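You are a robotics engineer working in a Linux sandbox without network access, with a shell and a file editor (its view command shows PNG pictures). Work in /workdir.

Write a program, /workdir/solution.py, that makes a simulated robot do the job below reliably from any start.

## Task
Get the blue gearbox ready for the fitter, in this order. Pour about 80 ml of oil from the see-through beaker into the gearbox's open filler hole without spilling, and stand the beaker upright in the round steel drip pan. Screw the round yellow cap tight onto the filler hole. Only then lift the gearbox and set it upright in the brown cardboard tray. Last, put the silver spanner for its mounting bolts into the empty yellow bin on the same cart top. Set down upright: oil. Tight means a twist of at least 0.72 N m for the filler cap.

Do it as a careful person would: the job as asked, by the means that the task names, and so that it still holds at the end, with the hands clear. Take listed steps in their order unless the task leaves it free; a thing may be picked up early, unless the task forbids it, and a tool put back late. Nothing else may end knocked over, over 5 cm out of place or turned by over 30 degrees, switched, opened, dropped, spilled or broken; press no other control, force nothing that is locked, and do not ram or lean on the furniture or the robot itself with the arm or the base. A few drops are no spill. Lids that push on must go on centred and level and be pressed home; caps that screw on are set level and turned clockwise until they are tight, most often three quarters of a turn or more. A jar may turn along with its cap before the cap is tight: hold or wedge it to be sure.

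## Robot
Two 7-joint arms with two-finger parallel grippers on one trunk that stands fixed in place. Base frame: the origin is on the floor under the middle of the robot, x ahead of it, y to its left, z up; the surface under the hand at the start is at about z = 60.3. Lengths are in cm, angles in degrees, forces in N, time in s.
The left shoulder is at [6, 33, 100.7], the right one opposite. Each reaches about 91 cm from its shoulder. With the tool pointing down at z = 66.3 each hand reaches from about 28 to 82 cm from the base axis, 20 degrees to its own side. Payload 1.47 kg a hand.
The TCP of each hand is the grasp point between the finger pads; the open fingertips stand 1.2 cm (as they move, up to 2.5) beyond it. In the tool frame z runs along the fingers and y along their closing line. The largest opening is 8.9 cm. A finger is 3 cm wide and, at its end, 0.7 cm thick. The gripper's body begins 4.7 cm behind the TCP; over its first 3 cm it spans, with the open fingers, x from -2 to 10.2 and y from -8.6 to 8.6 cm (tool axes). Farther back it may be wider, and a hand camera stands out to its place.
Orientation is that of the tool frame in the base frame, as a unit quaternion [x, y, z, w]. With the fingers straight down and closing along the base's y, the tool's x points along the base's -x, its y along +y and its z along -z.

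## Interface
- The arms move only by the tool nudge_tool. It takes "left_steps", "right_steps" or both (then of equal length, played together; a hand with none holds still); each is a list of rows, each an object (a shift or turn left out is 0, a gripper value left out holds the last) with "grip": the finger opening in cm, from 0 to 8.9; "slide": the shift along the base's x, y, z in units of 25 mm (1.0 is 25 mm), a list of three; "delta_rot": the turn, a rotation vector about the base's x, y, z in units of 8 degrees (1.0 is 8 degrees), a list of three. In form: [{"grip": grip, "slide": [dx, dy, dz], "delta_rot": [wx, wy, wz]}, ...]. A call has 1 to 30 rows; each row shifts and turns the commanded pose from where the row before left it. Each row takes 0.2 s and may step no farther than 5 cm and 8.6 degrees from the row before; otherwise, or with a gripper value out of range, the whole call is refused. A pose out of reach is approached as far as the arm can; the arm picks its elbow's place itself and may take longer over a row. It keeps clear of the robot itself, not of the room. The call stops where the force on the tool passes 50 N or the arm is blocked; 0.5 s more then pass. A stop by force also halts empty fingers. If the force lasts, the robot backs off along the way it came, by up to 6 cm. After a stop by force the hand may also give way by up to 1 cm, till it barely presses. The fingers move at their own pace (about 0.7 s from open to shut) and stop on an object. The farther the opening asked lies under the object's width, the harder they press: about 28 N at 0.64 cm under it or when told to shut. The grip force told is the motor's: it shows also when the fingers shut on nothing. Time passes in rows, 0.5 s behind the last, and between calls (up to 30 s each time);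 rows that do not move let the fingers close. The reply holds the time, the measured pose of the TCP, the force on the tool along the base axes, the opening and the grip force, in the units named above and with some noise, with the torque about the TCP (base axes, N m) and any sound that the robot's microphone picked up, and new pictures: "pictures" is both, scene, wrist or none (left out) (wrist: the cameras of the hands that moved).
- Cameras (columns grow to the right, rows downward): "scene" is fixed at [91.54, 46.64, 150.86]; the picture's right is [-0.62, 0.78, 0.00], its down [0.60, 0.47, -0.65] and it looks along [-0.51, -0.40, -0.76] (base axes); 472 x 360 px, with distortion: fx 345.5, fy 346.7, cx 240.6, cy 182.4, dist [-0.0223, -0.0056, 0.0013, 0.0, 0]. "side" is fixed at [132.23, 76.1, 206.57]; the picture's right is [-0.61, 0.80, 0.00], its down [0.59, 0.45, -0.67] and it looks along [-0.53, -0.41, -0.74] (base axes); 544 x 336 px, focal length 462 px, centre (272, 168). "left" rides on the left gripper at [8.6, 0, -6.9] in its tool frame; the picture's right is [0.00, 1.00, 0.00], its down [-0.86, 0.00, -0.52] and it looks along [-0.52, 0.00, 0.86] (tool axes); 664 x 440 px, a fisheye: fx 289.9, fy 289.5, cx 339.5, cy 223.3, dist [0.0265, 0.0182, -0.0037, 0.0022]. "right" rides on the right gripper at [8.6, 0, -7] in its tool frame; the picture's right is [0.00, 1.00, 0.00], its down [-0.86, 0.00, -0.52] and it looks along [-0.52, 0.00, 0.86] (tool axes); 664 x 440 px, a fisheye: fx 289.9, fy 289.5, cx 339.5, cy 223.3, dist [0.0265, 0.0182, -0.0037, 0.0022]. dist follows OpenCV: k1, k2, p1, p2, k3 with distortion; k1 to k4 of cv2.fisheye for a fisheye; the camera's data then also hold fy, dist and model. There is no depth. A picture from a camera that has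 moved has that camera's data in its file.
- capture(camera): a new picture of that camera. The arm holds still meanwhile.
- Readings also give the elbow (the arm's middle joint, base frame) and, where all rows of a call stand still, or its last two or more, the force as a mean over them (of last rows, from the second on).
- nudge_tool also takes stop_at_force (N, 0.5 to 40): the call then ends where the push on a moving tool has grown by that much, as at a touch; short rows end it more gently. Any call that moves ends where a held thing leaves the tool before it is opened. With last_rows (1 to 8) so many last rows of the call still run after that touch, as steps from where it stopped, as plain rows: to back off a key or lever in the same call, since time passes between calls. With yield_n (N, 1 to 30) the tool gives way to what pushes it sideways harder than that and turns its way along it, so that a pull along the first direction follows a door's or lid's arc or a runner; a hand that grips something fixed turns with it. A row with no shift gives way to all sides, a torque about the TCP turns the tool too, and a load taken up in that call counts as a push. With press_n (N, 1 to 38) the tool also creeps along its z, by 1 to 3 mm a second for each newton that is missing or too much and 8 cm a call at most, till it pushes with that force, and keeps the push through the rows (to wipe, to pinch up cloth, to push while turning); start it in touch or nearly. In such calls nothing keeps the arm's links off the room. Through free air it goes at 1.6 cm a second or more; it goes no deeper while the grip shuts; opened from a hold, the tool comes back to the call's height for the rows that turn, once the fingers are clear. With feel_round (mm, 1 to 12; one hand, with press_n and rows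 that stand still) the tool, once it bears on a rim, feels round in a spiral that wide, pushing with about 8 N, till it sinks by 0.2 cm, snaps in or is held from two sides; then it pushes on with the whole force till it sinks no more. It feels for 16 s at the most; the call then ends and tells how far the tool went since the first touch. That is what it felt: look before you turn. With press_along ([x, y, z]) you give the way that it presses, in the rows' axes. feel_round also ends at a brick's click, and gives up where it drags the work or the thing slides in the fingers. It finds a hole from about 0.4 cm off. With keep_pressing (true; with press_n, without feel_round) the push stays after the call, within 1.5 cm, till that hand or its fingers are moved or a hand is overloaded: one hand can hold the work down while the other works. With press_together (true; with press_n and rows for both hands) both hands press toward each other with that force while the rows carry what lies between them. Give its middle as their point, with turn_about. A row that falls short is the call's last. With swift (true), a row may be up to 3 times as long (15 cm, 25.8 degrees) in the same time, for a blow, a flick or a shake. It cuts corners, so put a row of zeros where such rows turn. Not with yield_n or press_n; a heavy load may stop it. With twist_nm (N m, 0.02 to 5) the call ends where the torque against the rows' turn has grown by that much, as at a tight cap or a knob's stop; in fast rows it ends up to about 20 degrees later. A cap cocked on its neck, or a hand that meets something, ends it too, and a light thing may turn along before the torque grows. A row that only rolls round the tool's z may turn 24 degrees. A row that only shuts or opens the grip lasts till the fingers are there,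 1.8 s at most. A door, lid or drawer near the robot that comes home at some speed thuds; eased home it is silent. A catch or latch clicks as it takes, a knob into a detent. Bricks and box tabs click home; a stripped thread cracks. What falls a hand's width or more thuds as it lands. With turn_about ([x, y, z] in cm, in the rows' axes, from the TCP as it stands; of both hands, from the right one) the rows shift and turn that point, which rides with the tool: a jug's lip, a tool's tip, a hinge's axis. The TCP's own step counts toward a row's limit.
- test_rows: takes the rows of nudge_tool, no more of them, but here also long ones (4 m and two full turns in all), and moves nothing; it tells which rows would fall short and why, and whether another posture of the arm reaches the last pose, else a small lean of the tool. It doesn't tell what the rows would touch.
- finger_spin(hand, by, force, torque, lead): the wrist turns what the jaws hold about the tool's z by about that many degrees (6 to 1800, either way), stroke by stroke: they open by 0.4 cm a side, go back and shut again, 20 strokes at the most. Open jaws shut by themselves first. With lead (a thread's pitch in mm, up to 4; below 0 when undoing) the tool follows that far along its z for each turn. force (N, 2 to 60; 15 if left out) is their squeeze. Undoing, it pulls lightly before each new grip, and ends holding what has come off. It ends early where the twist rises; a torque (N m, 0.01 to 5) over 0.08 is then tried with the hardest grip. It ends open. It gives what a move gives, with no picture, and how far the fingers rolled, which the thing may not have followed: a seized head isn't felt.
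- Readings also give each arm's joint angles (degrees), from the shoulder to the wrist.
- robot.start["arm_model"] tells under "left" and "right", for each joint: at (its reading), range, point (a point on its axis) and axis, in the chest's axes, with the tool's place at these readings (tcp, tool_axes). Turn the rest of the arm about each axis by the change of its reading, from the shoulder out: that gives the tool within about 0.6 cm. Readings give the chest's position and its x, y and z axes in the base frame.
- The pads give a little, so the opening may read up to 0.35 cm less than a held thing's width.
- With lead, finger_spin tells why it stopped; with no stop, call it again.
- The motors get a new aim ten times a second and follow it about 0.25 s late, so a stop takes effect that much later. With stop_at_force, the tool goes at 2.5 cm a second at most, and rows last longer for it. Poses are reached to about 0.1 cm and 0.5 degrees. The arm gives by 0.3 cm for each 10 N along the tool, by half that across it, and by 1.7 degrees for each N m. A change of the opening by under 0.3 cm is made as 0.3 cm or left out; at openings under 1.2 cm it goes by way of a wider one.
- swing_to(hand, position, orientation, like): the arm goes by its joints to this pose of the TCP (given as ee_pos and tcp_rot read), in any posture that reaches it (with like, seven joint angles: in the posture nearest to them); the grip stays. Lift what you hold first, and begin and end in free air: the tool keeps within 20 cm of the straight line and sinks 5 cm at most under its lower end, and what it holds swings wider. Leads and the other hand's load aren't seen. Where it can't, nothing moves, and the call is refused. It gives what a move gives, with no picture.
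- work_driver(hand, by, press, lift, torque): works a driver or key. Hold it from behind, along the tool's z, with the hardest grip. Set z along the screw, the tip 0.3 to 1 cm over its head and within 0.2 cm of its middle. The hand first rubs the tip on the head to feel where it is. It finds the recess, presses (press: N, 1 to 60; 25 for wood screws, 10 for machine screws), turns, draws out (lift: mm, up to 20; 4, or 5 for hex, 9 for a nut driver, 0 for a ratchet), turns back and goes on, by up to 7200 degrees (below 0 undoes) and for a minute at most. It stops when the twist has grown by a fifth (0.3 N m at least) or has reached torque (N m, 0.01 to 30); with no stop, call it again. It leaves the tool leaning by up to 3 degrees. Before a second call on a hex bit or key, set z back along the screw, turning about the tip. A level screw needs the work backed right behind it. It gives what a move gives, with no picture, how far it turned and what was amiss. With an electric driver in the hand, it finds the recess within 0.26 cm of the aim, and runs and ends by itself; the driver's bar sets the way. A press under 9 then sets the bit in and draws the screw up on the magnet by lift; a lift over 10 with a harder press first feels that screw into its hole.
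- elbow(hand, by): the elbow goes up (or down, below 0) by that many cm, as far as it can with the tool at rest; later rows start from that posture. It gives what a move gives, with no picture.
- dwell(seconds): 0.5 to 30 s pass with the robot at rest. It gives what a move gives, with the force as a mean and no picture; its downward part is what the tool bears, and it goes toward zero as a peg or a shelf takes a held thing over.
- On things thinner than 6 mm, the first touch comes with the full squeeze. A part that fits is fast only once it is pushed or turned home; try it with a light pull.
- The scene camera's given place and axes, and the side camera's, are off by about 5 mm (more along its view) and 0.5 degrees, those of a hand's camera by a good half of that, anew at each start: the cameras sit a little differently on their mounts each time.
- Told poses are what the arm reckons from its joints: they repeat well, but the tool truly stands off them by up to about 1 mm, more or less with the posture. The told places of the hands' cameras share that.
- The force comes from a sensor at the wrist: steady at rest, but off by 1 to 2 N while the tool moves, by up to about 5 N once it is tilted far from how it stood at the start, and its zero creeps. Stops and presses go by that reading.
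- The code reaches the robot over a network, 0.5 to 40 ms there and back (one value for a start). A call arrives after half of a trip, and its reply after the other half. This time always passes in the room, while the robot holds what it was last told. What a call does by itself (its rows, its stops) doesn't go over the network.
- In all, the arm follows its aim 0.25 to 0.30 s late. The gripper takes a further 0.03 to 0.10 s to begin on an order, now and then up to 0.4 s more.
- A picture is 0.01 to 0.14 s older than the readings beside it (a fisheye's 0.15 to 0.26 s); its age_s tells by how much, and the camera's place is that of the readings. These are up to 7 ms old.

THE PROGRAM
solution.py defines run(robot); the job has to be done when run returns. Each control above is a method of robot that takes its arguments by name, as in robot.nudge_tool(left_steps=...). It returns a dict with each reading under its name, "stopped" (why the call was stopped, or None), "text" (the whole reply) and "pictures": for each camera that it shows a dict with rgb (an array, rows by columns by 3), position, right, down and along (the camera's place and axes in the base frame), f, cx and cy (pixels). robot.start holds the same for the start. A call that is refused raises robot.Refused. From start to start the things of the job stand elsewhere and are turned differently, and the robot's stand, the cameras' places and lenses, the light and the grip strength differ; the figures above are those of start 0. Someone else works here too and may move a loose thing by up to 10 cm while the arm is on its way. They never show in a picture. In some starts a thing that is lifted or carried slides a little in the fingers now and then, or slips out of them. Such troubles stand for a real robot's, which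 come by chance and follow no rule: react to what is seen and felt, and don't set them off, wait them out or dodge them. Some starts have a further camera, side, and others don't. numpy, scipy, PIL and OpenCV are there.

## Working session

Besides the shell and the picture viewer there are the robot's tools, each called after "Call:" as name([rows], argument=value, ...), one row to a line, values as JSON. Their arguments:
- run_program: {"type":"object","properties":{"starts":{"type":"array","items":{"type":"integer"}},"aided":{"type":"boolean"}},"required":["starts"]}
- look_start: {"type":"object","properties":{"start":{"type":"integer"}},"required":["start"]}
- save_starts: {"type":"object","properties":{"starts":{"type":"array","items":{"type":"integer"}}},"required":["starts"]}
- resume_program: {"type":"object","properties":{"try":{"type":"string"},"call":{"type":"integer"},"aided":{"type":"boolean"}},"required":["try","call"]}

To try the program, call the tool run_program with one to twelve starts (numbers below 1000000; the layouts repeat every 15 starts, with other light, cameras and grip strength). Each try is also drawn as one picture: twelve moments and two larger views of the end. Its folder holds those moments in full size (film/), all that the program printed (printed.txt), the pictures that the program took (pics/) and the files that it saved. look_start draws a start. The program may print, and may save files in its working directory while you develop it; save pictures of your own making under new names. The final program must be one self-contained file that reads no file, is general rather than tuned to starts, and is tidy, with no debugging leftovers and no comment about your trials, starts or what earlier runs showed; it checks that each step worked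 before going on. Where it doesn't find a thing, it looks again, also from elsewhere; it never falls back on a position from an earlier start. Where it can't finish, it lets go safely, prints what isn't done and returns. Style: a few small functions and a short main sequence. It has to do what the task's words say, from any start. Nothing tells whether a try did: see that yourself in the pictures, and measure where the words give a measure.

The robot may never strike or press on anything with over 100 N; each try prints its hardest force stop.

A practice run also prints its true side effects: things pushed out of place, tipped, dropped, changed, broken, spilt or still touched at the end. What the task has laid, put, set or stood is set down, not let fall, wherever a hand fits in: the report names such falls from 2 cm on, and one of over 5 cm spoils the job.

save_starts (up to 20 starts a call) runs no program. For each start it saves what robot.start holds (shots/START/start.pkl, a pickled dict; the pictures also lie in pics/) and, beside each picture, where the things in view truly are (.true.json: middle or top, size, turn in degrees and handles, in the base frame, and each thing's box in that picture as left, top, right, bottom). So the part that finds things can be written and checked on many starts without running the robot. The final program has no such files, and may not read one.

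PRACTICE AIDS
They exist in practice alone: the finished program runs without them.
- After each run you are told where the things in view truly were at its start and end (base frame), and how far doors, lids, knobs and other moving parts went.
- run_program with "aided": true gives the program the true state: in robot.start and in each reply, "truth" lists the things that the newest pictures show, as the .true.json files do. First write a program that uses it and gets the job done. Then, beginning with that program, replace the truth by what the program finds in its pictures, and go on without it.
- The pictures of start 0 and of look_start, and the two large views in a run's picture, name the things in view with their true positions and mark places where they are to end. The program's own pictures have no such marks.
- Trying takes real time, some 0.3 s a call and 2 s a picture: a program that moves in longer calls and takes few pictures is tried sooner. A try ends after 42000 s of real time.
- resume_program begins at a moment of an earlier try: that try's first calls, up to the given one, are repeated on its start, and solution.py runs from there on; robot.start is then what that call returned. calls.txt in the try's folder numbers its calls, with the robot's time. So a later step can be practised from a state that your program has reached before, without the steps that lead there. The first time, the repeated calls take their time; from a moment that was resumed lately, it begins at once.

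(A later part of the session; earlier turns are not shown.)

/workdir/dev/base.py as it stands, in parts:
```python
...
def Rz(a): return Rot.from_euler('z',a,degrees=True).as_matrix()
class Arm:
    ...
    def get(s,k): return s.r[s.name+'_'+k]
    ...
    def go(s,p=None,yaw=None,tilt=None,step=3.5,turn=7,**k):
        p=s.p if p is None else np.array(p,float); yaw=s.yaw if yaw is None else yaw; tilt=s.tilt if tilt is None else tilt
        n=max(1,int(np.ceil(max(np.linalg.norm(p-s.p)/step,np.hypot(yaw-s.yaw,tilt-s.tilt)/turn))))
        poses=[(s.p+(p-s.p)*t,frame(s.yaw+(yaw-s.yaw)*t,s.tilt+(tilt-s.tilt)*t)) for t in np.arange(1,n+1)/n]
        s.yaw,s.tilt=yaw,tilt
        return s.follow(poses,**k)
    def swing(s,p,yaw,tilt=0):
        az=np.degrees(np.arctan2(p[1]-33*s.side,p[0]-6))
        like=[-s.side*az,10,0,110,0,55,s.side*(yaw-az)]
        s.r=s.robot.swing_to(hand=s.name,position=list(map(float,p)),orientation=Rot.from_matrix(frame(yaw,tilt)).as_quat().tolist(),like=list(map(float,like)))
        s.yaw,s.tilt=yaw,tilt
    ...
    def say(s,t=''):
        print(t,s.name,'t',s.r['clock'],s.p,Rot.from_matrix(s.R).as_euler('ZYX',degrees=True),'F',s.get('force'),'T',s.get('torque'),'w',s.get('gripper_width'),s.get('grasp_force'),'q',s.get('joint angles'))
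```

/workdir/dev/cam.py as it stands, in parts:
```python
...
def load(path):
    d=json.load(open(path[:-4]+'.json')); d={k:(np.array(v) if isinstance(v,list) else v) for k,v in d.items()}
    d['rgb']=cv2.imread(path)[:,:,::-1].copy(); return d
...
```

View /workdir/v/a.png

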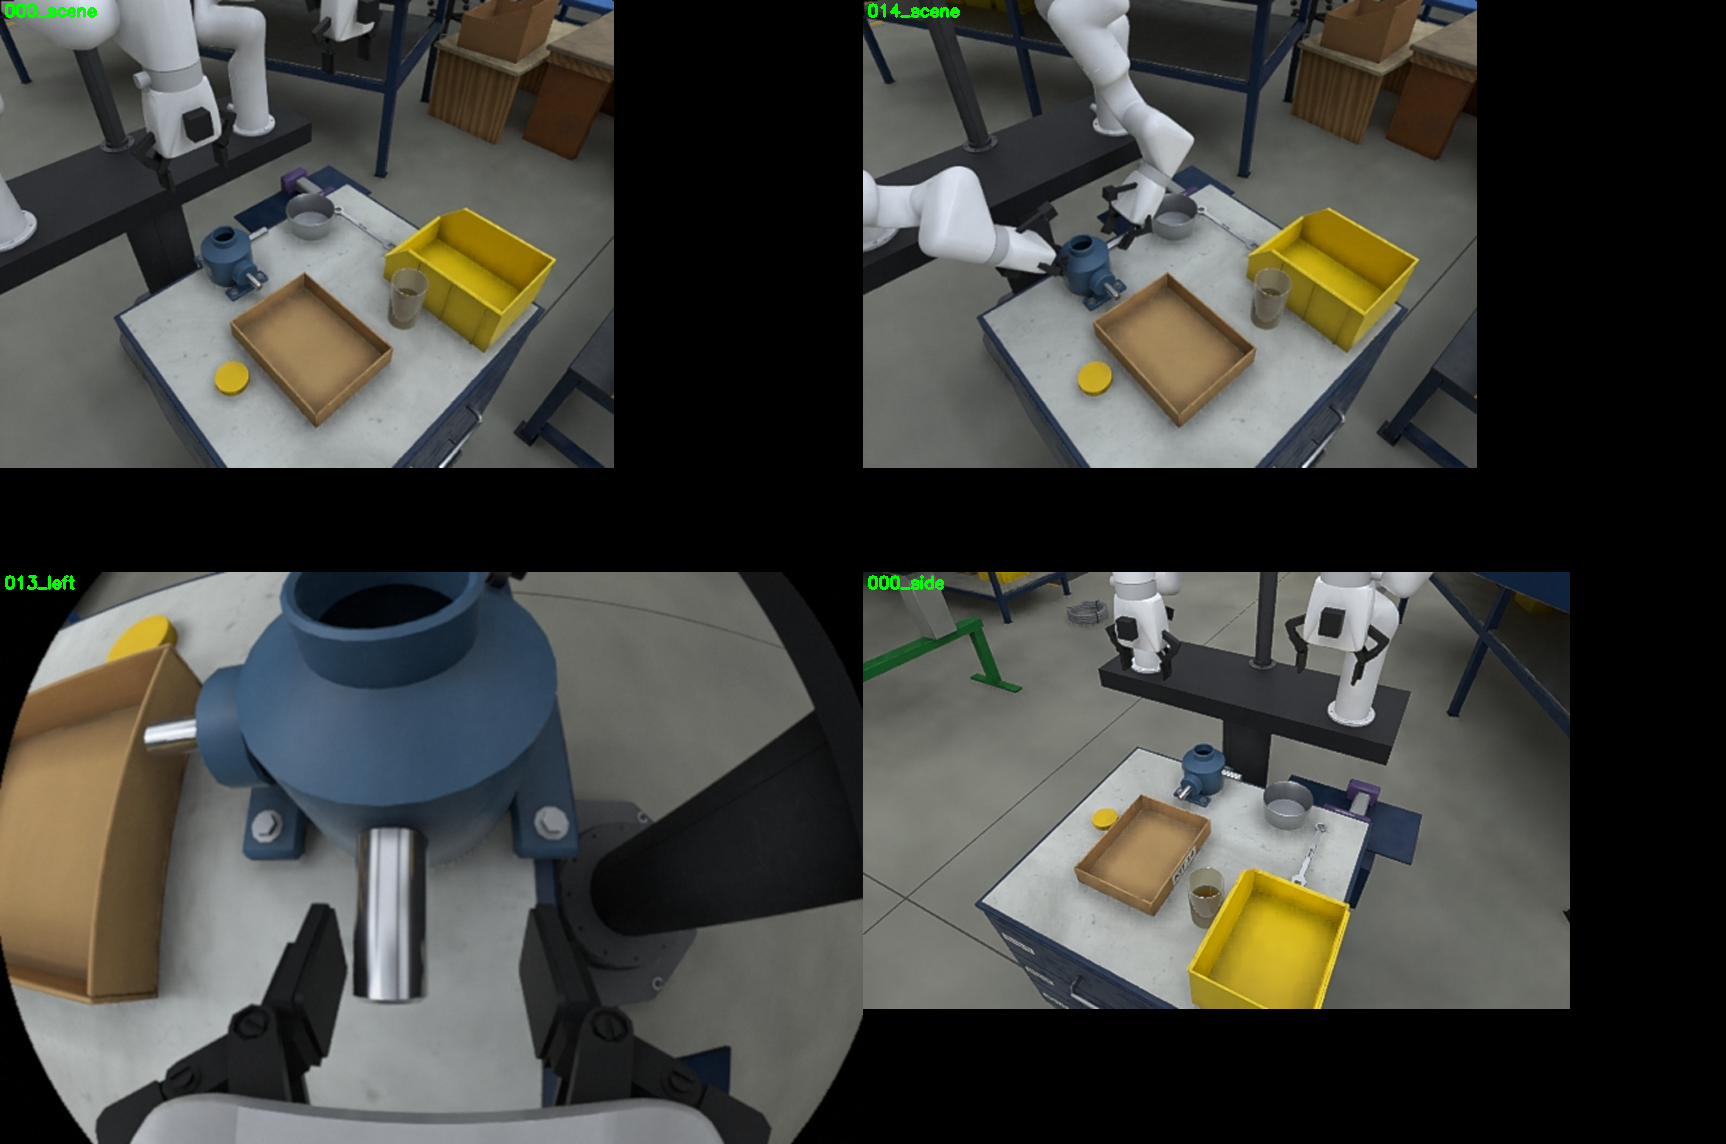

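```bash
cd /workdir; cat dev/cam.py; cat dev/m1.py; ls runs/008_start3/film
```

```text
import numpy as np, cv2, json
from scipy.spatial.transform import Rotation as Rot
from scipy.optimize import least_squares
from scipy import ndimage as ndi
np.set_printoptions(precision=3,suppress=True,linewidth=160)
def load(path):
    d=json.load(open(path[:-4]+'.json')); d={k:(np.array(v) if isinstance(v,list) else v) for k,v in d.items()}
    d['rgb']=cv2.imread(path)[:,:,::-1].copy(); return d
def project(c,P,fix=None):
    Q=(np.asarray(P,float)-c['position'])@np.array([c['right'],c['down'],c['along']]).T
    if fix is not None: Q=(Q-fix[:3])@Rot.from_rotvec(fix[3:6],degrees=True).as_matrix()
    x,y,z=Q[...,0],Q[...,1],Q[...,2]; k=c.get('dist')
    if c.get('model')=='fisheye':
        r=np.hypot(x,y)+1e-9; t=np.arctan2(r,z); s=t*(1+k[0]*t**2+k[1]*t**4+k[2]*t**6+k[3]*t**8)/r
        u,v=x*s,y*s
    else:
        u,v=x/z,y/z
        if k is not None:
            r2=u*u+v*v; s=1+k[0]*r2+k[1]*r2**2+k[4]*r2**3
            u,v=u*s+2*k[2]*u*v+k[3]*(r2+2*u*u),v*s+k[2]*(r2+2*v*v)+2*k[3]*u*v
    return np.stack([c['cx']+c['f']*u,c['cy']+c.get('fy',c['f'])*v],-1)
def sample(img,uv):
    sh=uv.shape[:-1]; uv=uv.reshape(-1,2)
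    if img.ndim==2: return ndi.map_coordinates(img,[uv[:,1],uv[:,0]],order=1,cval=np.nan,output=float).reshape(sh)
    return np.stack([sample(img[...,i],uv) for i in range(3)],-1).reshape(sh+(3,))
def ortho(c,x0,y0,half,z,res,fix=None):
    a=np.arange(-half,half,res); X,Y=np.meshgrid(x0+a,y0+a,indexing='ij')
    uv=project(c,np.stack([X,Y,np.full_like(X,z)],-1),fix).astype(np.float32)
    return cv2.remap(c['rgb'],uv[...,0],uv[...,1],cv2.INTER_CUBIC)
def circle(c,r,n=120):
    a=np.arange(n)*2*np.pi/n
    return np.array(c,float)+r*np.stack([np.cos(a),np.sin(a),0*a],-1)
def draw(c,lines,fix=None,sc=3,crop=None):
    im=cv2.resize(c['rgb'][:,:,::-1],None,fx=sc,fy=sc,interpolation=cv2.INTER_CUBIC)
    A=[]
    for L in lines:
        uv=(project(c,L,fix)+.5)*sc-.5; A.append(uv)
        for p in uv: cv2.circle(im,(int(round(p[0])),int(round(p[1]))),1,(0,0,255),-1)
    if crop:
        A=np.concatenate(A); m=((A.min(0)+A.max(0))/2).astype(int); x=int(np.clip(m[0]-crop//2,0,im.shape[1]-crop)); y=int(np.clip(m[1]-crop//2,0,im.shape[0]-crop))
        im=im[y:y+crop,x:x+crop]
    return im
import sys; sys.path.insert(0,'dev'); sys.path.insert(0,'.')
from cam import *; from mont import mont
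import glob
V={int(f.split('/')[-1][:3]):load(f) for f in glob.glob('runs/004_start0/pics/*right.png')}
V.update({100+int(f.split('/')[-1][:3]):load(f) for f in glob.glob('runs/002_start0/pics/*right.png')})
def chan(c,kind):
    I=cv2.GaussianBlur(c['rgb'].astype(np.float32),(0,0),.7)
    if kind=='yel': return (I[...,0]+I[...,1])/2-I[...,2]
    if kind=='lum': return np.log(I.mean(-1)+10)*100
    if kind=='blue': return I[...,2]
def edges(c,P,ctr,kind,sign,fix,reach,ridge=False):
    uv=project(c,P,fix); t=np.roll(uv,-1,0)-np.roll(uv,1,0); n=np.stack([t[:,1],-t[:,0]],-1); n/=np.linalg.norm(n,axis=1)[:,None]
    n*=np.sign(((uv-project(c,ctr,fix))*n).sum(1))[:,None]
    s=np.arange(-reach-2,reach+2.01,.25); S=sample(chan(c,kind),uv[:,None]+s[None,:,None]*n[:,None])
    G=(S[:,12:-4]-S[:,4:-12])*sign; s=s[8:-8]
    if sign==0: G=np.abs(S[:,12:-4]-S[:,4:-12])
    G=np.nan_to_num(G); k=G.argmax(1); g=G.max(1)
    return uv+s[k][:,None]*n,n,g
# name: centre, r, kind, sign, views
C={'cap':([50,-20.4,61.9],3.1,'yel',-1,[47,50,52,118,122,124,103,105,108,110,41,44,39]),
   'hole':([31.5,-7,72.1],2.4,'lum',1,[39,41,44,110,112,114,28,30,35]),
   'body':([31.5,-7,68.5],6.0,'lum',1,[39,41,44,112,114]),
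   'rim':([49.2,-.6,72.3],3.6,'lum',0,[15,18,20,23,25,103,105,108,3,8,13]),
   'oil':([49.2,-.6,66],3.2,'lum',1,[15,18,20,23,25,103,105,108])}
if __name__=='__main__':
    ims=[]
    from scipy.optimize import minimize
    for v in (112,41,44,39,28,30): 
        ims.append(draw(V[v],[circle([31.3,-6.7,72.1],2.45,60),circle([31.3,-6.7,68.5],6,60)],crop=600))
    for v in (105,108,15,20,3,13):
        ims.append(draw(V[v],[circle([49.2,-.6,72.3],3.6,60),circle([49.2,-.6,66],3.2,60),circle([49.2,-.6,60.3],3.2,60)],crop=600))
    mont(ims,4,'v/a.png',.8)
00_0s.png
01_5s.png
02_5s.png
03_11s.png
04_15s.png
05_20s.png
06_20s.png
07_26s.png
08_28s.png
09_33s.png
10_33s.png
11_36s.png
```

View /workdir/runs/008_start3/film.png

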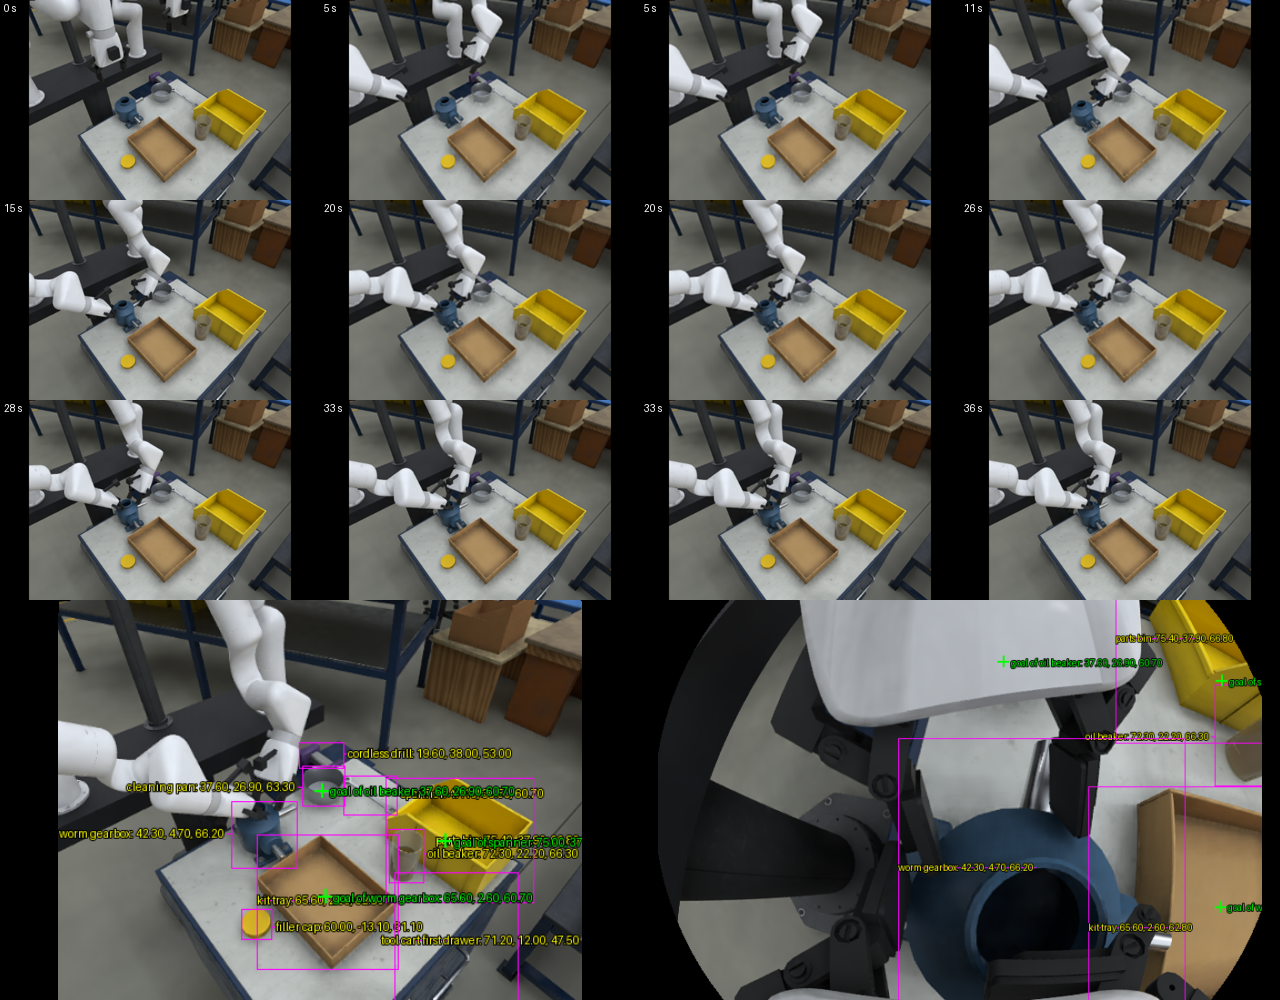

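```bash
cd /workdir; python3 - <<'E'
import cv2,numpy as np
fs=['00_0s','02_5s','03_11s','04_15s']
ims=[cv2.imread(f'runs/008_start3/film/{f}.png') for f in fs]
print(ims[0].shape)
ims=[cv2.resize(i[140:270,110:270],None,fx=3,fy=3,interpolation=cv2.INTER_CUBIC) for i in ims]
cv2.imwrite('v/a.png',np.hstack(ims))
E
```

```text
(400, 640, 3)
```

View /workdir/v/a.png

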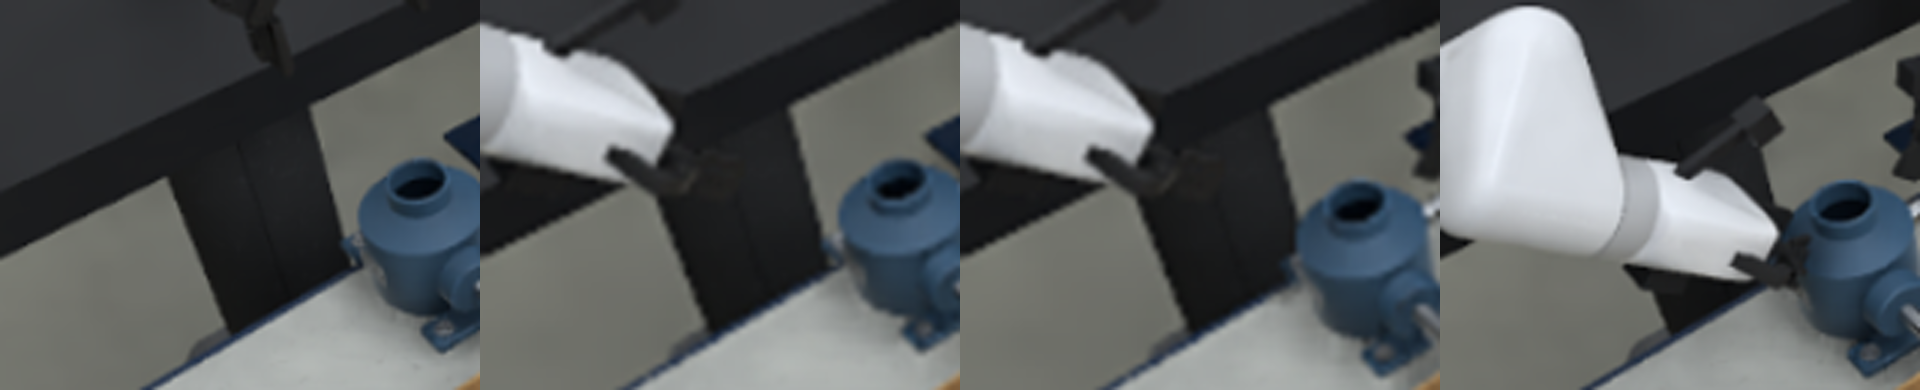

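```bash
cd /workdir; python3 - <<'E'
import pickle,json,numpy as np,glob
np.set_printoptions(precision=2,suppress=True,linewidth=170)
s=pickle.load(open('shots/0/start.pkl','rb'))
print(s.keys())
for h in ('left','right'):
    m=s['arm_model'][h]
    print(h,{k:(v if k!='joints' else None) for k,v in m.items()} if isinstance(m,dict) else m)
    if isinstance(m,dict) and 'joints' in m:
        for j in m['joints']: print('  ',j)
for n in range(15):
    T={}
    for f in glob.glob(f'shots/{n}/pics/*.true.json'):
        d=json.load(open(f))
        for t in (d if isinstance(d,list) else d.get('things',d)):
            if 'centre' in t: T[t['name']]=t
    s=pickle.load(open(f'shots/{n}/start.pkl','rb'))
    print(n,' '.join(f"{k.split()[-1]}({T[k]['centre'][0]:.0f},{T[k]['centre'][1]:.0f},{T[k]['yaw']:.0f})" for k in ('worm gearbox','filler cap','oil beaker','cleaning pan','kit tray','parts bin','spanner') if k in T), s['chest position'], T['kit tray']['foot_top_z'])
E
```

```text
dict_keys(['stopped', 'text', 'clock', 'left_ee_pos', 'left_tcp_rot', 'left_force', 'left_torque', 'left_gripper_width', 'left_grasp_force', 'left_joint angles', 'left_elbow', 'right_ee_pos', 'right_tcp_rot', 'right_force', 'right_torque', 'right_gripper_width', 'right_grasp_force', 'right_joint angles', 'right_elbow', 'chest position', 'chest axes', 'pictures', 'arm_model'])
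left {'at': [80.0, -22.18, -59.24, 122.46, -20.17, 70.45, -150.23], 'range': [[-175.0, 175.0], [-116.0, 118.0], [-175.0, 175.0], [-3.0, 181.0], [-175.0, 175.0], [-95.0, 178.0], [-175.0, 175.0]], 'point': [[6.0, 33.0, 0.0], [6.0, 33.0, 0.0], [4.08, 43.89, 27.13], [8.96, 42.23, 28.15], [40.43, 27.34, 23.56], [40.43, 27.34, 23.56], [47.03, 23.57, 13.86]], 'axis': [[0.0, 0.0, -1.0], [0.9848, 0.1736, 0.0], [0.0655, -0.3717, -0.926], [0.3655, 0.8725, -0.3244], [-0.8186, 0.4672, 0.3342], [0.4958, 0.8684, 0.0006], [-0.0007, -0.0003, 1.0]], 'slides': [False, False, False, False, False, False, False], 'tcp': [47.04, 23.58, -1.12], 'tool_axes': [[-1.0, -0.0007, -0.0007], [-0.0007, 1.0, 0.0003], [0.0007, 0.0003, -1.0]]}
right {'at': [26.82, -1.91, 4.44, 117.53, 0.09, 64.42, -148.95], 'range': [[-175.0, 175.0], [-116.0, 118.0], [-175.0, 175.0], [-3.0, 181.0], [-175.0, 175.0], [-95.0, 178.0], [-175.0, 175.0]], 'point': [[6.0, -33.0, 0.0], [6.0, -33.0, 0.0], [5.13, -33.44, 29.28], [9.61, -30.72, 29.46], [38.89, -12.97, 21.63], [38.89, -12.97, 21.63], [45.39, -9.05, 11.92]], 'axis': [[0.0, 0.0, 1.0], [-0.4512, 0.8924, 0.0], [-0.0297, -0.015, 0.9994], [-0.5189, 0.8548, -0.0026], [0.7713, 0.4669, -0.4326], [-0.5183, 0.8552, -0.0012], [-0.0001, -0.0015, -1.0]], 'slides': [False, False, False, False, False, False, False], 'tcp': [45.38, -9.07, -3.06], 'tool_axes': [[-1.0, -0.0029, 0.0002], [-0.0029, 1.0, -0.0015], [-0.0001, -0.0015, -1.0]]}
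0 gearbox(31,-9,-124) cap(50,-20,-90) beaker(49,-1,167) pan(25,27,8) tray(67,2,85) bin(65,31,-90) spanner(42,22,90) [0.01, 0.01, 100.7] [60.3, 65.3]Traceback (most recent call last):
  File "<stdin>", line 17, in <module>
KeyError: 'kit tray'
```

```bash
cd /workdir; python3 - <<'E'
import pickle,json,numpy as np,glob
out={}
for n in range(20):
    T={}
    for f in glob.glob(f'shots/{n}/pics/*.true.json'):
        d=json.load(open(f))
        for t in (d if isinstance(d,list) else d.get('things',d)):
            if 'centre' in t: T[t['name']]=t
    s=pickle.load(open(f'shots/{n}/start.pkl','rb'))
    print(n,' '.join(f"{k.split()[-1]}({T[k]['centre'][0]:.0f},{T[k]['centre'][1]:.0f},{T[k]['yaw']:.0f})" for k in T), s['chest position'], T['worm gearbox']['foot_top_z'] if 'worm gearbox' in T else None)
E
```

```text
0 beaker(49,-1,167) gearbox(31,-9,-124) spanner(42,22,90) bin(65,31,-90) cap(50,-20,-90) pan(25,27,8) tray(67,2,85) [0.01, 0.01, 100.7] [60.3, 72.1]
1 beaker(42,9,-176) gearbox(43,-7,175) spanner(42,29,97) bin(72,32,-163) cap(51,-23,-90) [-0.01, -0.02, 100.7] [60.3, 72.1]
2 beaker(55,-3,110) gearbox(39,-14,-82) spanner(50,19,60) bin(79,22,1) cap(58,-28,-90) pan(31,28,129) [-0.0, 0.0, 100.7] [60.3, 72.1]
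3 beaker(72,22,-15) gearbox(38,5,-1) spanner(47,36,1) bin(75,38,-90) cap(60,-13,-90) tray(65,3,180) pan(38,27,-88) [0.02, 0.01, 100.71] [60.3, 72.1]
4 beaker(51,6,-124) gearbox(30,-4,-18) spanner(47,26,94) bin(72,28,-90) pan(28,35,-106) cap(56,-23,-90) [0.01, -0.02, 100.69] [60.3, 72.1]
5 beaker(55,17,-90) gearbox(48,-1,80) spanner(45,25,-102) bin(70,33,-90) cap(55,-18,-90) pan(32,32,-71) [-0.02, -0.02, 100.68] [60.3, 72.1]
6 beaker(62,8,84) gearbox(46,-9,165) spanner(52,14,95) bin(80,30,-174) cap(66,-18,-90) pan(35,14,90) [0.01, 0.01, 100.7] [60.3, 72.1]
7 beaker(80,19,3) gearbox(34,-7,-170) spanner(39,14,17) bin(68,35,-93) cap(59,-18,-90) pan(32,40,-137) [-0.01, 0.01, 100.7] [60.3, 72.1]
8 beaker(65,12,43) gearbox(43,-19,-47) spanner(46,19,175) bin(77,28,-90) cap(62,-23,-90) pan(34,30,-83) [0.02, 0.0, 100.69] [60.3, 72.1]
9 beaker(48,14,-7) gearbox(44,-7,-177) spanner(46,30,76) bin(73,24,-44) cap(52,-23,-90) pan(31,19,-90) [0.01, 0.0, 100.7] [60.3, 72.1]
10 beaker(43,17,-90) gearbox(36,-8,56) spanner(55,26,-114) bin(75,17,168) cap(55,-25,-90) pan(30,26,-1) tray(74,-22,-176) [0.0, 0.0, 100.71] [60.3, 72.1]
11 beaker(57,35,-167) gearbox(38,-13,2) spanner(46,21,-104) bin(76,29,-8) cap(55,-17,-90) [-0.01, 0.0, 100.7] [60.3, 72.1]
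12 beaker(67,4,9) gearbox(40,-24,179) spanner(58,22,76) bin(80,23,-90) cap(65,-28,-90) pan(39,17,12) [-0.01, 0.0, 100.69] [60.3, 72.1]
13 beaker(54,14,3) gearbox(35,-7,-112) spanner(46,37,144) bin(70,35,-90) cap(55,-16,-90) pan(32,21,-166) tray(77,6,0) [0.0, -0.01, 100.69] [60.3, 72.1]
14 beaker(55,6,-81) gearbox(37,-13,-127) spanner(37,40,-13) bin(70,37,-90) cap(55,-14,-90) [-0.01, -0.01, 100.71] [60.3, 72.1]
15 beaker(49,-1,167) gearbox(31,-9,-124) spanner(42,22,90) bin(65,31,-90) cap(50,-20,-90) [-0.01, 0.01, 100.7] [60.3, 72.1]
16 beaker(42,9,-176) gearbox(43,-7,175) spanner(42,29,97) bin(72,32,-163) cap(51,-23,-90) [-0.01, 0.0, 100.7] [60.3, 72.1]
17 beaker(55,-3,110) gearbox(39,-14,-82) spanner(50,19,60) bin(79,22,1) cap(58,-28,-90) tray(76,-10,84) pan(31,28,129) [0.02, -0.01, 100.69] [60.3, 72.1]
18 beaker(72,22,-15) gearbox(38,5,-1) spanner(47,36,1) bin(75,38,-90) cap(60,-13,-90) tray(65,3,180) [-0.02, -0.01, 100.71] [60.3, 72.1]
19 beaker(51,6,-124) gearbox(30,-4,-18) spanner(47,26,94) bin(72,28,-90) cap(56,-23,-90) pan(28,35,-106) [0.02, 0.0, 100.69] [60.3, 72.1]
```

```bash
cd /workdir; cat > dev/e7.py <<'E'
import json
def run(robot):
    R=Arm(robot,'right'); L=Arm(robot,'left'); log=[]
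    def shot(A,tag):
        r=robot.capture(camera=A.name); log.append(dict(tag=tag,hand=A.name,pic=r['pictures'][A.name],truth=r.get('truth'),p=r[A.name+'_ee_pos'],q=r[A.name+'_tcp_rot'],j=r[A.name+'_joint angles']))
        return r
    for A,y in ((L,27),(R,-19)):
        try: A.swing(np.array([47,y,95.]),0,0)
        except robot.Refused as e: print('refused',e)
        A.say()
    for A in (L,R):
        A.r=robot.dwell(seconds=.5); shot(A,'s1')
    for A,y in ((L,22),(R,-14)):
        A.go([64,y,92],0,28,hold=2); A.say(); shot(A,'s2')
    T={}
    for e in log:
        for t in e['truth'] or []:
            if 'centre' in t: T[t['name']]=t
    gb=T['worm gearbox']; h=np.array(gb['centre'])-Rz(gb['yaw'])@[2.1,2.7,0]; h[2]=72.06
    for A,B in ((R,L),(L,R)):
        B.r=robot.dwell(seconds=.5); B.go([42,45*B.side,100],0,0)
        A.r=robot.dwell(seconds=.5)
        az=np.degrees(np.arctan2(h[1]-33*A.side,h[0]-6))
        for dy,dz,back,side in ((-110,18,0,0),(-110,6,0,0),(-10,6,5,4),(70,6,0,0),(110,18,5,-5)):
            A.go(h+Rz(az)@[-back,side,dz],az+dy,0,hold=2); A.say(); r=shot(A,'cal')
            for t in r['truth']:
                if t['name']=='worm gearbox':
                    g=np.array(t['centre'])-Rz(t['yaw'])@[2.1,2.7,0]; g[2]=72.06
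                    if np.linalg.norm(g-h)>.5: print('moved',h,g); h=g
    pickle.dump(log,open('log.pkl','wb'))
E
cat dev/base.py dev/e7.py > solution.py
```

```text
(no output)
```

Call:
run_program(starts=[0,1,2,3,4,5,6,7], aided=true)

```text
start 0: the program crashed; ended at 9 s after 4 calls; force stops 0; side effects: none; picture: runs/009_start0/film.png
truly, at the start (base frame, cm): oil beaker middle [49.2, -0.6, 66.3], turned 167.0 degrees; worm gearbox middle [30.9, -9.0, 66.2], turned -124.0 degrees; wash beaker top [25.1, 26.7, 60.7], turned 8.0 degrees; kit tray top [66.8, 1.7, 60.7], turned 85.0 degrees; spanner middle [42.0, 22.0, 60.7], turned 90.0 degrees; parts bin middle [65.4, 30.6, 66.8], turned -90.0 degrees; filler cap middle [50.0, -20.4, 61.1], turned -90.0 degrees; cleaning pan middle [25.1, 26.7, 63.3], turned 8.0 degrees; kit tray middle [66.8, 1.7, 62.8], turned 85.0 degrees
truly, at the end (base frame, cm): oil beaker middle [49.2, -0.6, 66.3], turned 167.0 degrees; worm gearbox middle [30.9, -9.0, 66.2], turned -124.0 degrees; wash beaker top [25.1, 26.7, 60.7], turned 8.0 degrees; kit tray top [66.8, 1.7, 60.7], turned 85.0 degrees; spanner middle [42.0, 22.0, 60.7], turned 90.0 degrees; parts bin middle [65.4, 30.6, 66.8], turned -90.0 degrees; filler cap middle [50.0, -20.4, 61.1], turned -90.0 degrees; cleaning pan middle [25.1, 26.7, 63.3], turned 8.0 degrees; kit tray middle [66.8, 1.7, 62.8], turned 85.0 degrees
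 left t 3.9 [46.98 26.98 95.03] [ -0.11   0.11 180.  ] F [0.0, 0.0, 0.3] T [0.01, 0.0, 0.0] w 8.88 0.0 q [9.7, -9.3, -1.3, 129.8, -0.2, 59.6, 8.5]
 right t 7.9 [ 46.99 -19.    95.04] [   0.23   -0.   -179.66] F [0.2, -0.3, 0.2] T [0.03, 0.03, -0.01] w 8.88 0.1 q [14.6, -5.9, 4.0, 126.4, 0.8, 59.4, 18.0]
Traceback (most recent call last):
  File "solution.py", line 57, in run
    A.r=robot.dwell(seconds=.5); shot(A,'s1')
                                 ~~~~^^^^^^^^
  File "solution.py", line 50, in shot
    r=robot.capture(camera=A.name); log.append(dict(tag=tag,hand=A.name,pic=r['pictures'][A.name],truth=r.get('truth'),p=r[A.name+'_ee_pos'],q=r[A.name+'_tcp_rot'],j=r[A.name+'_joint angles']))
                                                                                                                         ~^^^^^^^^^^^^^^^^^^
KeyError: 'left_ee_pos'

start 1: the program crashed; ended at 9 s after 4 calls; force stops 0; side effects: none; picture: runs/009_start1/film.png
truly, at the start (base frame, cm): oil beaker middle [42.4, 8.6, 66.3], turned -176.0 degrees; worm gearbox middle [43.1, -7.4, 66.2], turned 175.0 degrees; wash beaker top [30.4, 19.0, 60.7], turned -90.0 degrees; kit tray top [72.9, -2.5, 60.7], turned 76.0 degrees; spanner middle [42.5, 29.0, 60.7], turned 97.0 degrees; parts bin middle [72.4, 31.7, 66.8], turned -163.0 degrees; filler cap middle [51.4, -23.0, 61.1], turned -90.0 degrees
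truly, at the end (base frame, cm): oil beaker middle [42.4, 8.6, 66.3], turned -176.0 degrees; worm gearbox middle [43.1, -7.4, 66.2], turned 175.0 degrees; wash beaker top [30.4, 19.0, 60.7], turned -90.0 degrees; kit tray top [72.9, -2.5, 60.7], turned 76.0 degrees; spanner middle [42.5, 29.0, 60.7], turned 97.0 degrees; parts bin middle [72.4, 31.7, 66.8], turned -163.0 degrees; filler cap middle [51.4, -23.0, 61.1], turned -90.0 degrees; cleaning pan middle [30.4, 19.0, 63.3], turned -90.0 degrees
 left t 3.8 [47.03 27.   95.  ] [  -0.23    0.12 -179.77] F [0.1, 0.0, 0.2] T [0.01, 0.0, -0.01] w 8.89 0.1 q [8.4, -9.2, 0.0, 129.8, -0.2, 59.5, 8.3]
 right t 7.7 [ 47.   -18.98  95.01] [  -0.23   -0.11 -180.  ] F [0.0, -0.1, -0.1] T [0.01, 0.0, 0.0] w 8.89 0.1 q [21.7, -5.8, -2.7, 126.3, -0.4, 59.4, 19.4]
Traceback (most recent call last):
  File "solution.py", line 57, in run
    A.r=robot.dwell(seconds=.5); shot(A,'s1')
                                 ~~~~^^^^^^^^
  File "solution.py", line 50, in shot
    r=robot.capture(camera=A.name); log.append(dict(tag=tag,hand=A.name,pic=r['pictures'][A.name],truth=r.get('truth'),p=r[A.name+'_ee_pos'],q=r[A.name+'_tcp_rot'],j=r[A.name+'_joint angles']))
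                                                                                                                         ~^^^^^^^^^^^^^^^^^^
KeyError: 'left_ee_pos'

start 2: the program crashed; ended at 9 s after 4 calls; force stops 0; side effects: none; picture: runs/009_start2/film.png
truly, at the start (base frame, cm): oil beaker middle [55.0, -3.4, 66.3], turned 110.0 degrees; worm gearbox middle [39.2, -13.6, 66.2], turned -82.0 degrees; wash beaker top [31.0, 27.6, 60.7], turned 129.0 degrees; kit tray top [76.0, -10.1, 60.7], turned 84.0 degrees; spanner middle [49.9, 19.3, 60.7], turned 60.0 degrees; parts bin middle [78.7, 22.4, 66.8], turned 1.0 degrees; filler cap middle [58.1, -28.0, 61.1], turned -90.0 degrees; cleaning pan middle [31.0, 27.6, 63.3], turned 129.0 degrees
truly, at the end (base frame, cm): oil beaker middle [55.0, -3.4, 66.3], turned 110.0 degrees; worm gearbox middle [39.2, -13.6, 66.2], turned -82.0 degrees; wash beaker top [31.0, 27.6, 60.7], turned 129.0 degrees; kit tray top [76.0, -10.1, 60.7], turned 84.0 degrees; spanner middle [49.9, 19.3, 60.7], turned 60.0 degrees; parts bin middle [78.7, 22.4, 66.8], turned 1.0 degrees; cleaning pan middle [31.0, 27.6, 63.3], turned 129.0 degrees; filler cap middle [58.1, -28.0, 61.1], turned -90.0 degrees
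 left t 4.0 [47.03 27.06 95.03] [ -0.11   0.   180.  ] F [-0.2, 0.1, -0.4] T [0.01, -0.03, 0.01] w 8.89 0.1 q [12.8, -9.4, -4.3, 129.9, -0.8, 59.4, 8.9]
 right t 7.8 [ 46.99 -18.99  94.97] [  0.11   0.   180.  ] F [0.1, 0.1, 0.1] T [-0.02, 0.02, 0.0] w 8.89 0.0 q [21.5, -5.7, -2.5, 126.3, -0.4, 59.4, 19.0]
Traceback (most recent call last):
  File "solution.py", line 57, in run
    A.r=robot.dwell(seconds=.5); shot(A,'s1')
                                 ~~~~^^^^^^^^
  File "solution.py", line 50, in shot
    r=robot.capture(camera=A.name); log.append(dict(tag=tag,hand=A.name,pic=r['pictures'][A.name],truth=r.get('truth'),p=r[A.name+'_ee_pos'],q=r[A.name+'_tcp_rot'],j=r[A.name+'_joint angles']))
                                                                                                                         ~^^^^^^^^^^^^^^^^^^
KeyError: 'left_ee_pos'

start 3: the program crashed; ended at 9 s after 4 calls; force stops 0; side effects: none; picture: runs/009_start3/film.png
truly, at the start (base frame, cm): oil beaker middle [72.3, 22.2, 66.3], turned -15.0 degrees; worm gearbox middle [38.3, 5.4, 66.2], turned -1.0 degrees; wash beaker top [37.6, 26.9, 60.7], turned -88.0 degrees; kit tray top [64.6, 2.6, 60.7], turned 180.0 degrees; spanner middle [47.1, 36.5, 60.7], turned 1.0 degrees; parts bin middle [75.4, 37.9, 66.8], turned -90.0 degrees; filler cap middle [60.0, -13.1, 61.1], turned -90.0 degrees; kit tray middle [64.6, 2.6, 62.8], turned 180.0 degrees; cleaning pan middle [37.6, 26.9, 63.3], turned -88.0 degrees
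truly, at the end (base frame, cm): oil beaker middle [72.3, 22.2, 66.3], turned -15.0 degrees; worm gearbox middle [38.3, 5.4, 66.2], turned -1.0 degrees; wash beaker top [37.6, 26.9, 60.7], turned -88.0 degrees; kit tray top [64.6, 2.6, 60.7], turned 180.0 degrees; spanner middle [47.1, 36.5, 60.7], turned 1.0 degrees; parts bin middle [75.4, 37.9, 66.8], turned -90.0 degrees; cleaning pan middle [37.6, 26.9, 63.3], turned -88.0 degrees; filler cap middle [60.0, -13.1, 61.1], turned -90.0 degrees; kit tray middle [64.6, 2.6, 62.8], turned 180.0 degrees
 left t 4.1 [47.03 26.99 95.02] [ -0.23   0.   180.  ] F [-0.1, -0.1, 0.3] T [0.01, -0.01, 0.0] w 8.88 0.1 q [11.4, -9.3, -2.9, 129.9, -0.6, 59.4, 8.6]
 right t 8.1 [ 46.99 -18.99  95.04] [  -0.11    0.11 -179.89] F [0.3, -0.2, 0.0] T [0.03, 0.04, 0.01] w 8.88 0.0 q [16.6, -5.8, 2.1, 126.2, 0.4, 59.6, 18.6]
Traceback (most recent call last):
  File "solution.py", line 57, in run
    A.r=robot.dwell(seconds=.5); shot(A,'s1')
                                 ~~~~^^^^^^^^
  File "solution.py", line 50, in shot
    r=robot.capture(camera=A.name); log.append(dict(tag=tag,hand=A.name,pic=r['pictures'][A.name],truth=r.get('truth'),p=r[A.name+'_ee_pos'],q=r[A.name+'_tcp_rot'],j=r[A.name+'_joint angles']))
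                                                                                                                         ~^^^^^^^^^^^^^^^^^^
KeyError: 'left_ee_pos'

start 4: the program crashed; ended at 9 s after 4 calls; force stops 0; side effects: none; picture: runs/009_start4/film.png
truly, at the start (base frame, cm): oil beaker middle [51.1, 5.7, 66.3], turned -124.0 degrees; worm gearbox middle [30.3, -4.4, 66.2], turned -18.0 degrees; wash beaker top [27.8, 34.6, 60.7], turned -106.0 degrees; kit tray top [73.1, -8.0, 60.7], turned -90.0 degrees; spanner middle [46.7, 25.8, 60.7], turned 94.0 degrees; parts bin middle [71.5, 28.0, 66.8], turned -90.0 degrees; cleaning pan middle [27.8, 34.6, 63.3], turned -106.0 degrees; filler cap middle [56.1, -23.0, 61.1], turned -90.0 degrees
truly, at the end (base frame, cm): oil beaker middle [51.1, 5.7, 66.3], turned -124.0 degrees; worm gearbox middle [30.3, -4.4, 66.2], turned -18.0 degrees; wash beaker top [27.8, 34.6, 60.7], turned -106.0 degrees; kit tray top [73.1, -8.0, 60.7], turned -90.0 degrees; spanner middle [46.7, 25.8, 60.7], turned 94.0 degrees; parts bin middle [71.5, 28.0, 66.8], turned -90.0 degrees; filler cap middle [56.1, -23.0, 61.1], turned -90.0 degrees; cleaning pan middle [27.8, 34.6, 63.3], turned -106.0 degrees; kit tray middle [73.1, -8.0, 62.8], turned -90.0 degrees
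 left t 4.0 [46.97 27.04 94.97] [   0.      0.   -179.89] F [0.1, 0.0, 0.1] T [-0.01, 0.01, 0.01] w 8.88 0.0 q [10.7, -9.4, -2.2, 130.1, -0.5, 59.3, 8.8]
 right t 7.9 [ 47.05 -18.98  94.96] [ -0.11   0.11 179.77] F [0.2, 0.1, -0.3] T [-0.01, 0.03, 0.0] w 8.88 0.2 q [20.9, -5.6, -1.9, 126.1, -0.4, 59.7, 19.3]
Traceback (most recent call last):
  File "solution.py", line 57, in run
    A.r=robot.dwell(seconds=.5); shot(A,'s1')
                                 ~~~~^^^^^^^^
  File "solution.py", line 50, in shot
    r=robot.capture(camera=A.name); log.append(dict(tag=tag,hand=A.name,pic=r['pictures'][A.name],truth=r.get('truth'),p=r[A.name+'_ee_pos'],q=r[A.name+'_tcp_rot'],j=r[A.name+'_joint angles']))
                                                                                                                         ~^^^^^^^^^^^^^^^^^^
KeyError: 'left_ee_pos'

start 5: the program crashed; ended at 9 s after 4 calls; force stops 0; side effects: none; picture: runs/009_start5/film.png
truly, at the start (base frame, cm): oil beaker middle [55.0, 16.7, 66.3], turned -90.0 degrees; worm gearbox middle [47.8, -1.1, 66.2], turned 80.0 degrees; wash beaker top [31.5, 31.6, 60.7], turned -71.0 degrees; kit tray top [76.1, 2.1, 60.7], turned 66.0 degrees; spanner middle [45.0, 24.8, 60.7], turned -102.0 degrees; parts bin middle [70.4, 32.7, 66.8], turned -90.0 degrees; filler cap middle [55.0, -18.3, 61.1], turned -90.0 degrees; cleaning pan middle [31.5, 31.6, 63.3], turned -71.0 degrees
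truly, at the end (base frame, cm): oil beaker middle [55.0, 16.7, 66.3], turned -90.0 degrees; worm gearbox middle [47.8, -1.1, 66.2], turned 80.0 degrees; wash beaker top [31.5, 31.6, 60.7], turned -71.0 degrees; kit tray top [76.1, 2.1, 60.7], turned 66.0 degrees; spanner middle [45.0, 24.8, 60.7], turned -102.0 degrees; parts bin middle [70.4, 32.7, 66.8], turned -90.0 degrees; filler cap middle [55.0, -18.3, 61.1], turned -90.0 degrees; cleaning pan middle [31.5, 31.6, 63.3], turned -71.0 degrees
 left t 3.8 [47.06 27.01 94.96] [   0.      0.   -179.89] F [0.2, 0.2, 0.1] T [-0.03, 0.03, 0.01] w 8.88 0.0 q [5.7, -9.3, 2.5, 130.0, 0.4, 59.3, 8.1]
 right t 7.8 [ 47.06 -19.    95.03] [  0.    -0.11 180.  ] F [-0.5, 0.1, 0.2] T [-0.02, -0.07, 0.0] w 8.88 0.0 q [16.4, -5.7, 2.4, 126.2, 0.3, 59.5, 18.6]
Traceback (most recent call last):
  File "solution.py", line 57, in run
    A.r=robot.dwell(seconds=.5); shot(A,'s1')
                                 ~~~~^^^^^^^^
  File "solution.py", line 50, in shot
    r=robot.capture(camera=A.name); log.append(dict(tag=tag,hand=A.name,pic=r['pictures'][A.name],truth=r.get('truth'),p=r[A.name+'_ee_pos'],q=r[A.name+'_tcp_rot'],j=r[A.name+'_joint angles']))
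                                                                                                                         ~^^^^^^^^^^^^^^^^^^
KeyError: 'left_ee_pos'

start 6: the program crashed; ended at 9 s after 4 calls; force stops 0; side effects: none; picture: runs/009_start6/film.png
truly, at the start (base frame, cm): oil beaker middle [61.6, 8.0, 66.3], turned 84.0 degrees; worm gearbox middle [45.8, -8.9, 66.2], turned 165.0 degrees; wash beaker top [35.4, 14.0, 60.7], turned 90.0 degrees; kit tray top [81.1, 1.2, 60.7], turned 179.0 degrees; spanner middle [52.5, 13.6, 60.7], turned 95.0 degrees; parts bin middle [80.0, 30.3, 66.8], turned -174.0 degrees; filler cap middle [65.7, -18.0, 61.1], turned -90.0 degrees; cleaning pan middle [35.4, 14.0, 63.3], turned 90.0 degrees
truly, at the end (base frame, cm): oil beaker middle [61.6, 8.0, 66.3], turned 84.0 degrees; worm gearbox middle [45.8, -8.9, 66.2], turned 165.0 degrees; wash beaker top [35.4, 14.0, 60.7], turned 90.0 degrees; kit tray top [81.1, 1.2, 60.7], turned 179.0 degrees; spanner middle [52.5, 13.6, 60.7], turned 95.0 degrees; parts bin middle [80.0, 30.3, 66.8], turned -174.0 degrees; cleaning pan middle [35.4, 14.0, 63.3], turned 90.0 degrees; filler cap middle [65.7, -18.0, 61.1], turned -90.0 degrees
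 left t 3.8 [46.94 26.99 94.98] [   0.23   -0.11 -179.89] F [0.0, 0.1, 0.1] T [-0.02, 0.01, 0.01] w 8.88 0.0 q [10.2, -9.5, -1.7, 130.2, -0.5, 59.2, 9.0]
 right t 7.7 [ 46.98 -18.97  95.04] [ -0.     0.11 179.89] F [-0.3, 0.0, -0.1] T [0.0, -0.04, -0.01] w 8.88 0.1 q [16.1, -5.7, 2.7, 126.1, 0.3, 59.7, 18.7]
Traceback (most recent call last):
  File "solution.py", line 57, in run
    A.r=robot.dwell(seconds=.5); shot(A,'s1')
                                 ~~~~^^^^^^^^
  File "solution.py", line 50, in shot
    r=robot.capture(camera=A.name); log.append(dict(tag=tag,hand=A.name,pic=r['pictures'][A.name],truth=r.get('truth'),p=r[A.name+'_ee_pos'],q=r[A.name+'_tcp_rot'],j=r[A.name+'_joint angles']))
                                                                                                                         ~^^^^^^^^^^^^^^^^^^
KeyError: 'left_ee_pos'

start 7: the program crashed; ended at 9 s after 4 calls; force stops 0; side effects: none; picture: runs/009_start7/film.png
truly, at the start (base frame, cm): oil beaker middle [80.2, 19.1, 66.3], turned 3.0 degrees; worm gearbox middle [33.7, -7.0, 66.2], turned -170.0 degrees; wash beaker top [31.5, 40.3, 60.7], turned -137.0 degrees; kit tray top [77.2, -11.6, 60.7], turned 103.0 degrees; spanner middle [39.4, 14.3, 60.7], turned 17.0 degrees; parts bin middle [68.4, 34.8, 66.8], turned -93.0 degrees; filler cap middle [58.7, -18.0, 61.1], turned -90.0 degrees; cleaning pan middle [31.5, 40.3, 63.3], turned -137.0 degrees
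truly, at the end (base frame, cm): oil beaker middle [80.2, 19.1, 66.3], turned 3.0 degrees; worm gearbox middle [33.7, -7.0, 66.2], turned -170.0 degrees; wash beaker top [31.5, 40.3, 60.7], turned -137.0 degrees; kit tray top [77.2, -11.6, 60.7], turned 103.0 degrees; spanner middle [39.4, 14.3, 60.7], turned 17.0 degrees; parts bin middle [68.4, 34.8, 66.8], turned -93.0 degrees; filler cap middle [58.7, -18.0, 61.1], turned -90.0 degrees; cleaning pan middle [31.5, 40.3, 63.3], turned -137.0 degrees
 left t 3.9 [47.06 26.97 95.03] [ -0.23  -0.11 179.89] F [0.2, 0.0, -0.2] T [0.0, 0.04, 0.01] w 8.87 0.0 q [10.0, -9.4, -1.6, 130.0, -0.3, 59.3, 8.4]
 right t 8.2 [ 46.95 -19.01  94.99] [   0.      0.   -179.77] F [0.2, 0.0, 0.3] T [-0.02, 0.03, 0.0] w 8.87 0.0 q [11.4, -5.9, 7.2, 126.4, 1.0, 59.4, 18.0]
Traceback (most recent call last):
  File "solution.py", line 57, in run
    A.r=robot.dwell(seconds=.5); shot(A,'s1')
                                 ~~~~^^^^^^^^
  File "solution.py", line 50, in shot
    r=robot.capture(camera=A.name); log.append(dict(tag=tag,hand=A.name,pic=r['pictures'][A.name],truth=r.get('truth'),p=r[A.name+'_ee_pos'],q=r[A.name+'_tcp_rot'],j=r[A.name+'_joint angles']))
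                                                                                                                         ~^^^^^^^^^^^^^^^^^^
KeyError: 'left_ee_pos'
```

```bash
cd /workdir; rm -rf runs/009_*; sed -i "s/p=r\[A.name+'_ee_pos'\],q=r\[A.name+'_tcp_rot'\],j=r\[A.name+'_joint angles'\]/p=A.p,R=A.R,j=A.get('joint angles')/; s/A.go(h+Rz(az)@\[-back,side,dz\],az+dy,0,hold=2); A.say(); r=shot/A.go(h+Rz(az)@[-back,side,dz],az+dy,0,hold=2); r=shot/; s/A.go(\[64,y,92\],0,28,hold=2); A.say();/A.go([64,y,92],0,28,hold=2);/; s/^        A.say()$//" dev/e7.py; cat dev/base.py dev/e7.py > solution.py
```

```text
(no output)
```

Call:
run_program(starts=[0], aided=true)

```text
start 0: the program ran to its end; ended at 58 s after 36 calls; force stops 0; side effects: none; picture: runs/010_start0/film.png
truly, at the start (base frame, cm): oil beaker middle [49.2, -0.6, 66.3], turned 167.0 degrees; worm gearbox middle [30.9, -9.0, 66.2], turned -124.0 degrees; wash beaker top [25.1, 26.7, 60.7], turned 8.0 degrees; kit tray top [66.8, 1.7, 60.7], turned 85.0 degrees; spanner middle [42.0, 22.0, 60.7], turned 90.0 degrees; parts bin middle [65.4, 30.6, 66.8], turned -90.0 degrees; filler cap middle [50.0, -20.4, 61.1], turned -90.0 degrees; cleaning pan middle [25.1, 26.7, 63.3], turned 8.0 degrees; kit tray middle [66.8, 1.7, 62.8], turned 85.0 degrees
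truly, at the end (base frame, cm): oil beaker middle [49.2, -0.6, 66.3], turned 167.0 degrees; worm gearbox middle [30.9, -9.0, 66.2], turned -124.0 degrees; wash beaker top [25.1, 26.7, 60.7], turned 8.0 degrees; kit tray top [66.8, 1.7, 60.7], turned 85.0 degrees; spanner middle [42.0, 22.0, 60.7], turned 90.0 degrees; parts bin middle [65.4, 30.6, 66.8], turned -90.0 degrees; cleaning pan middle [25.1, 26.7, 63.3], turned 8.0 degrees; filler cap middle [50.0, -20.4, 61.1], turned -90.0 degrees
truly, parts that move: tool cart first drawer slides from 0 (shut) to 460 (open) mm: 0 at the start, 0 to 0 on the way, 0 at the end
```

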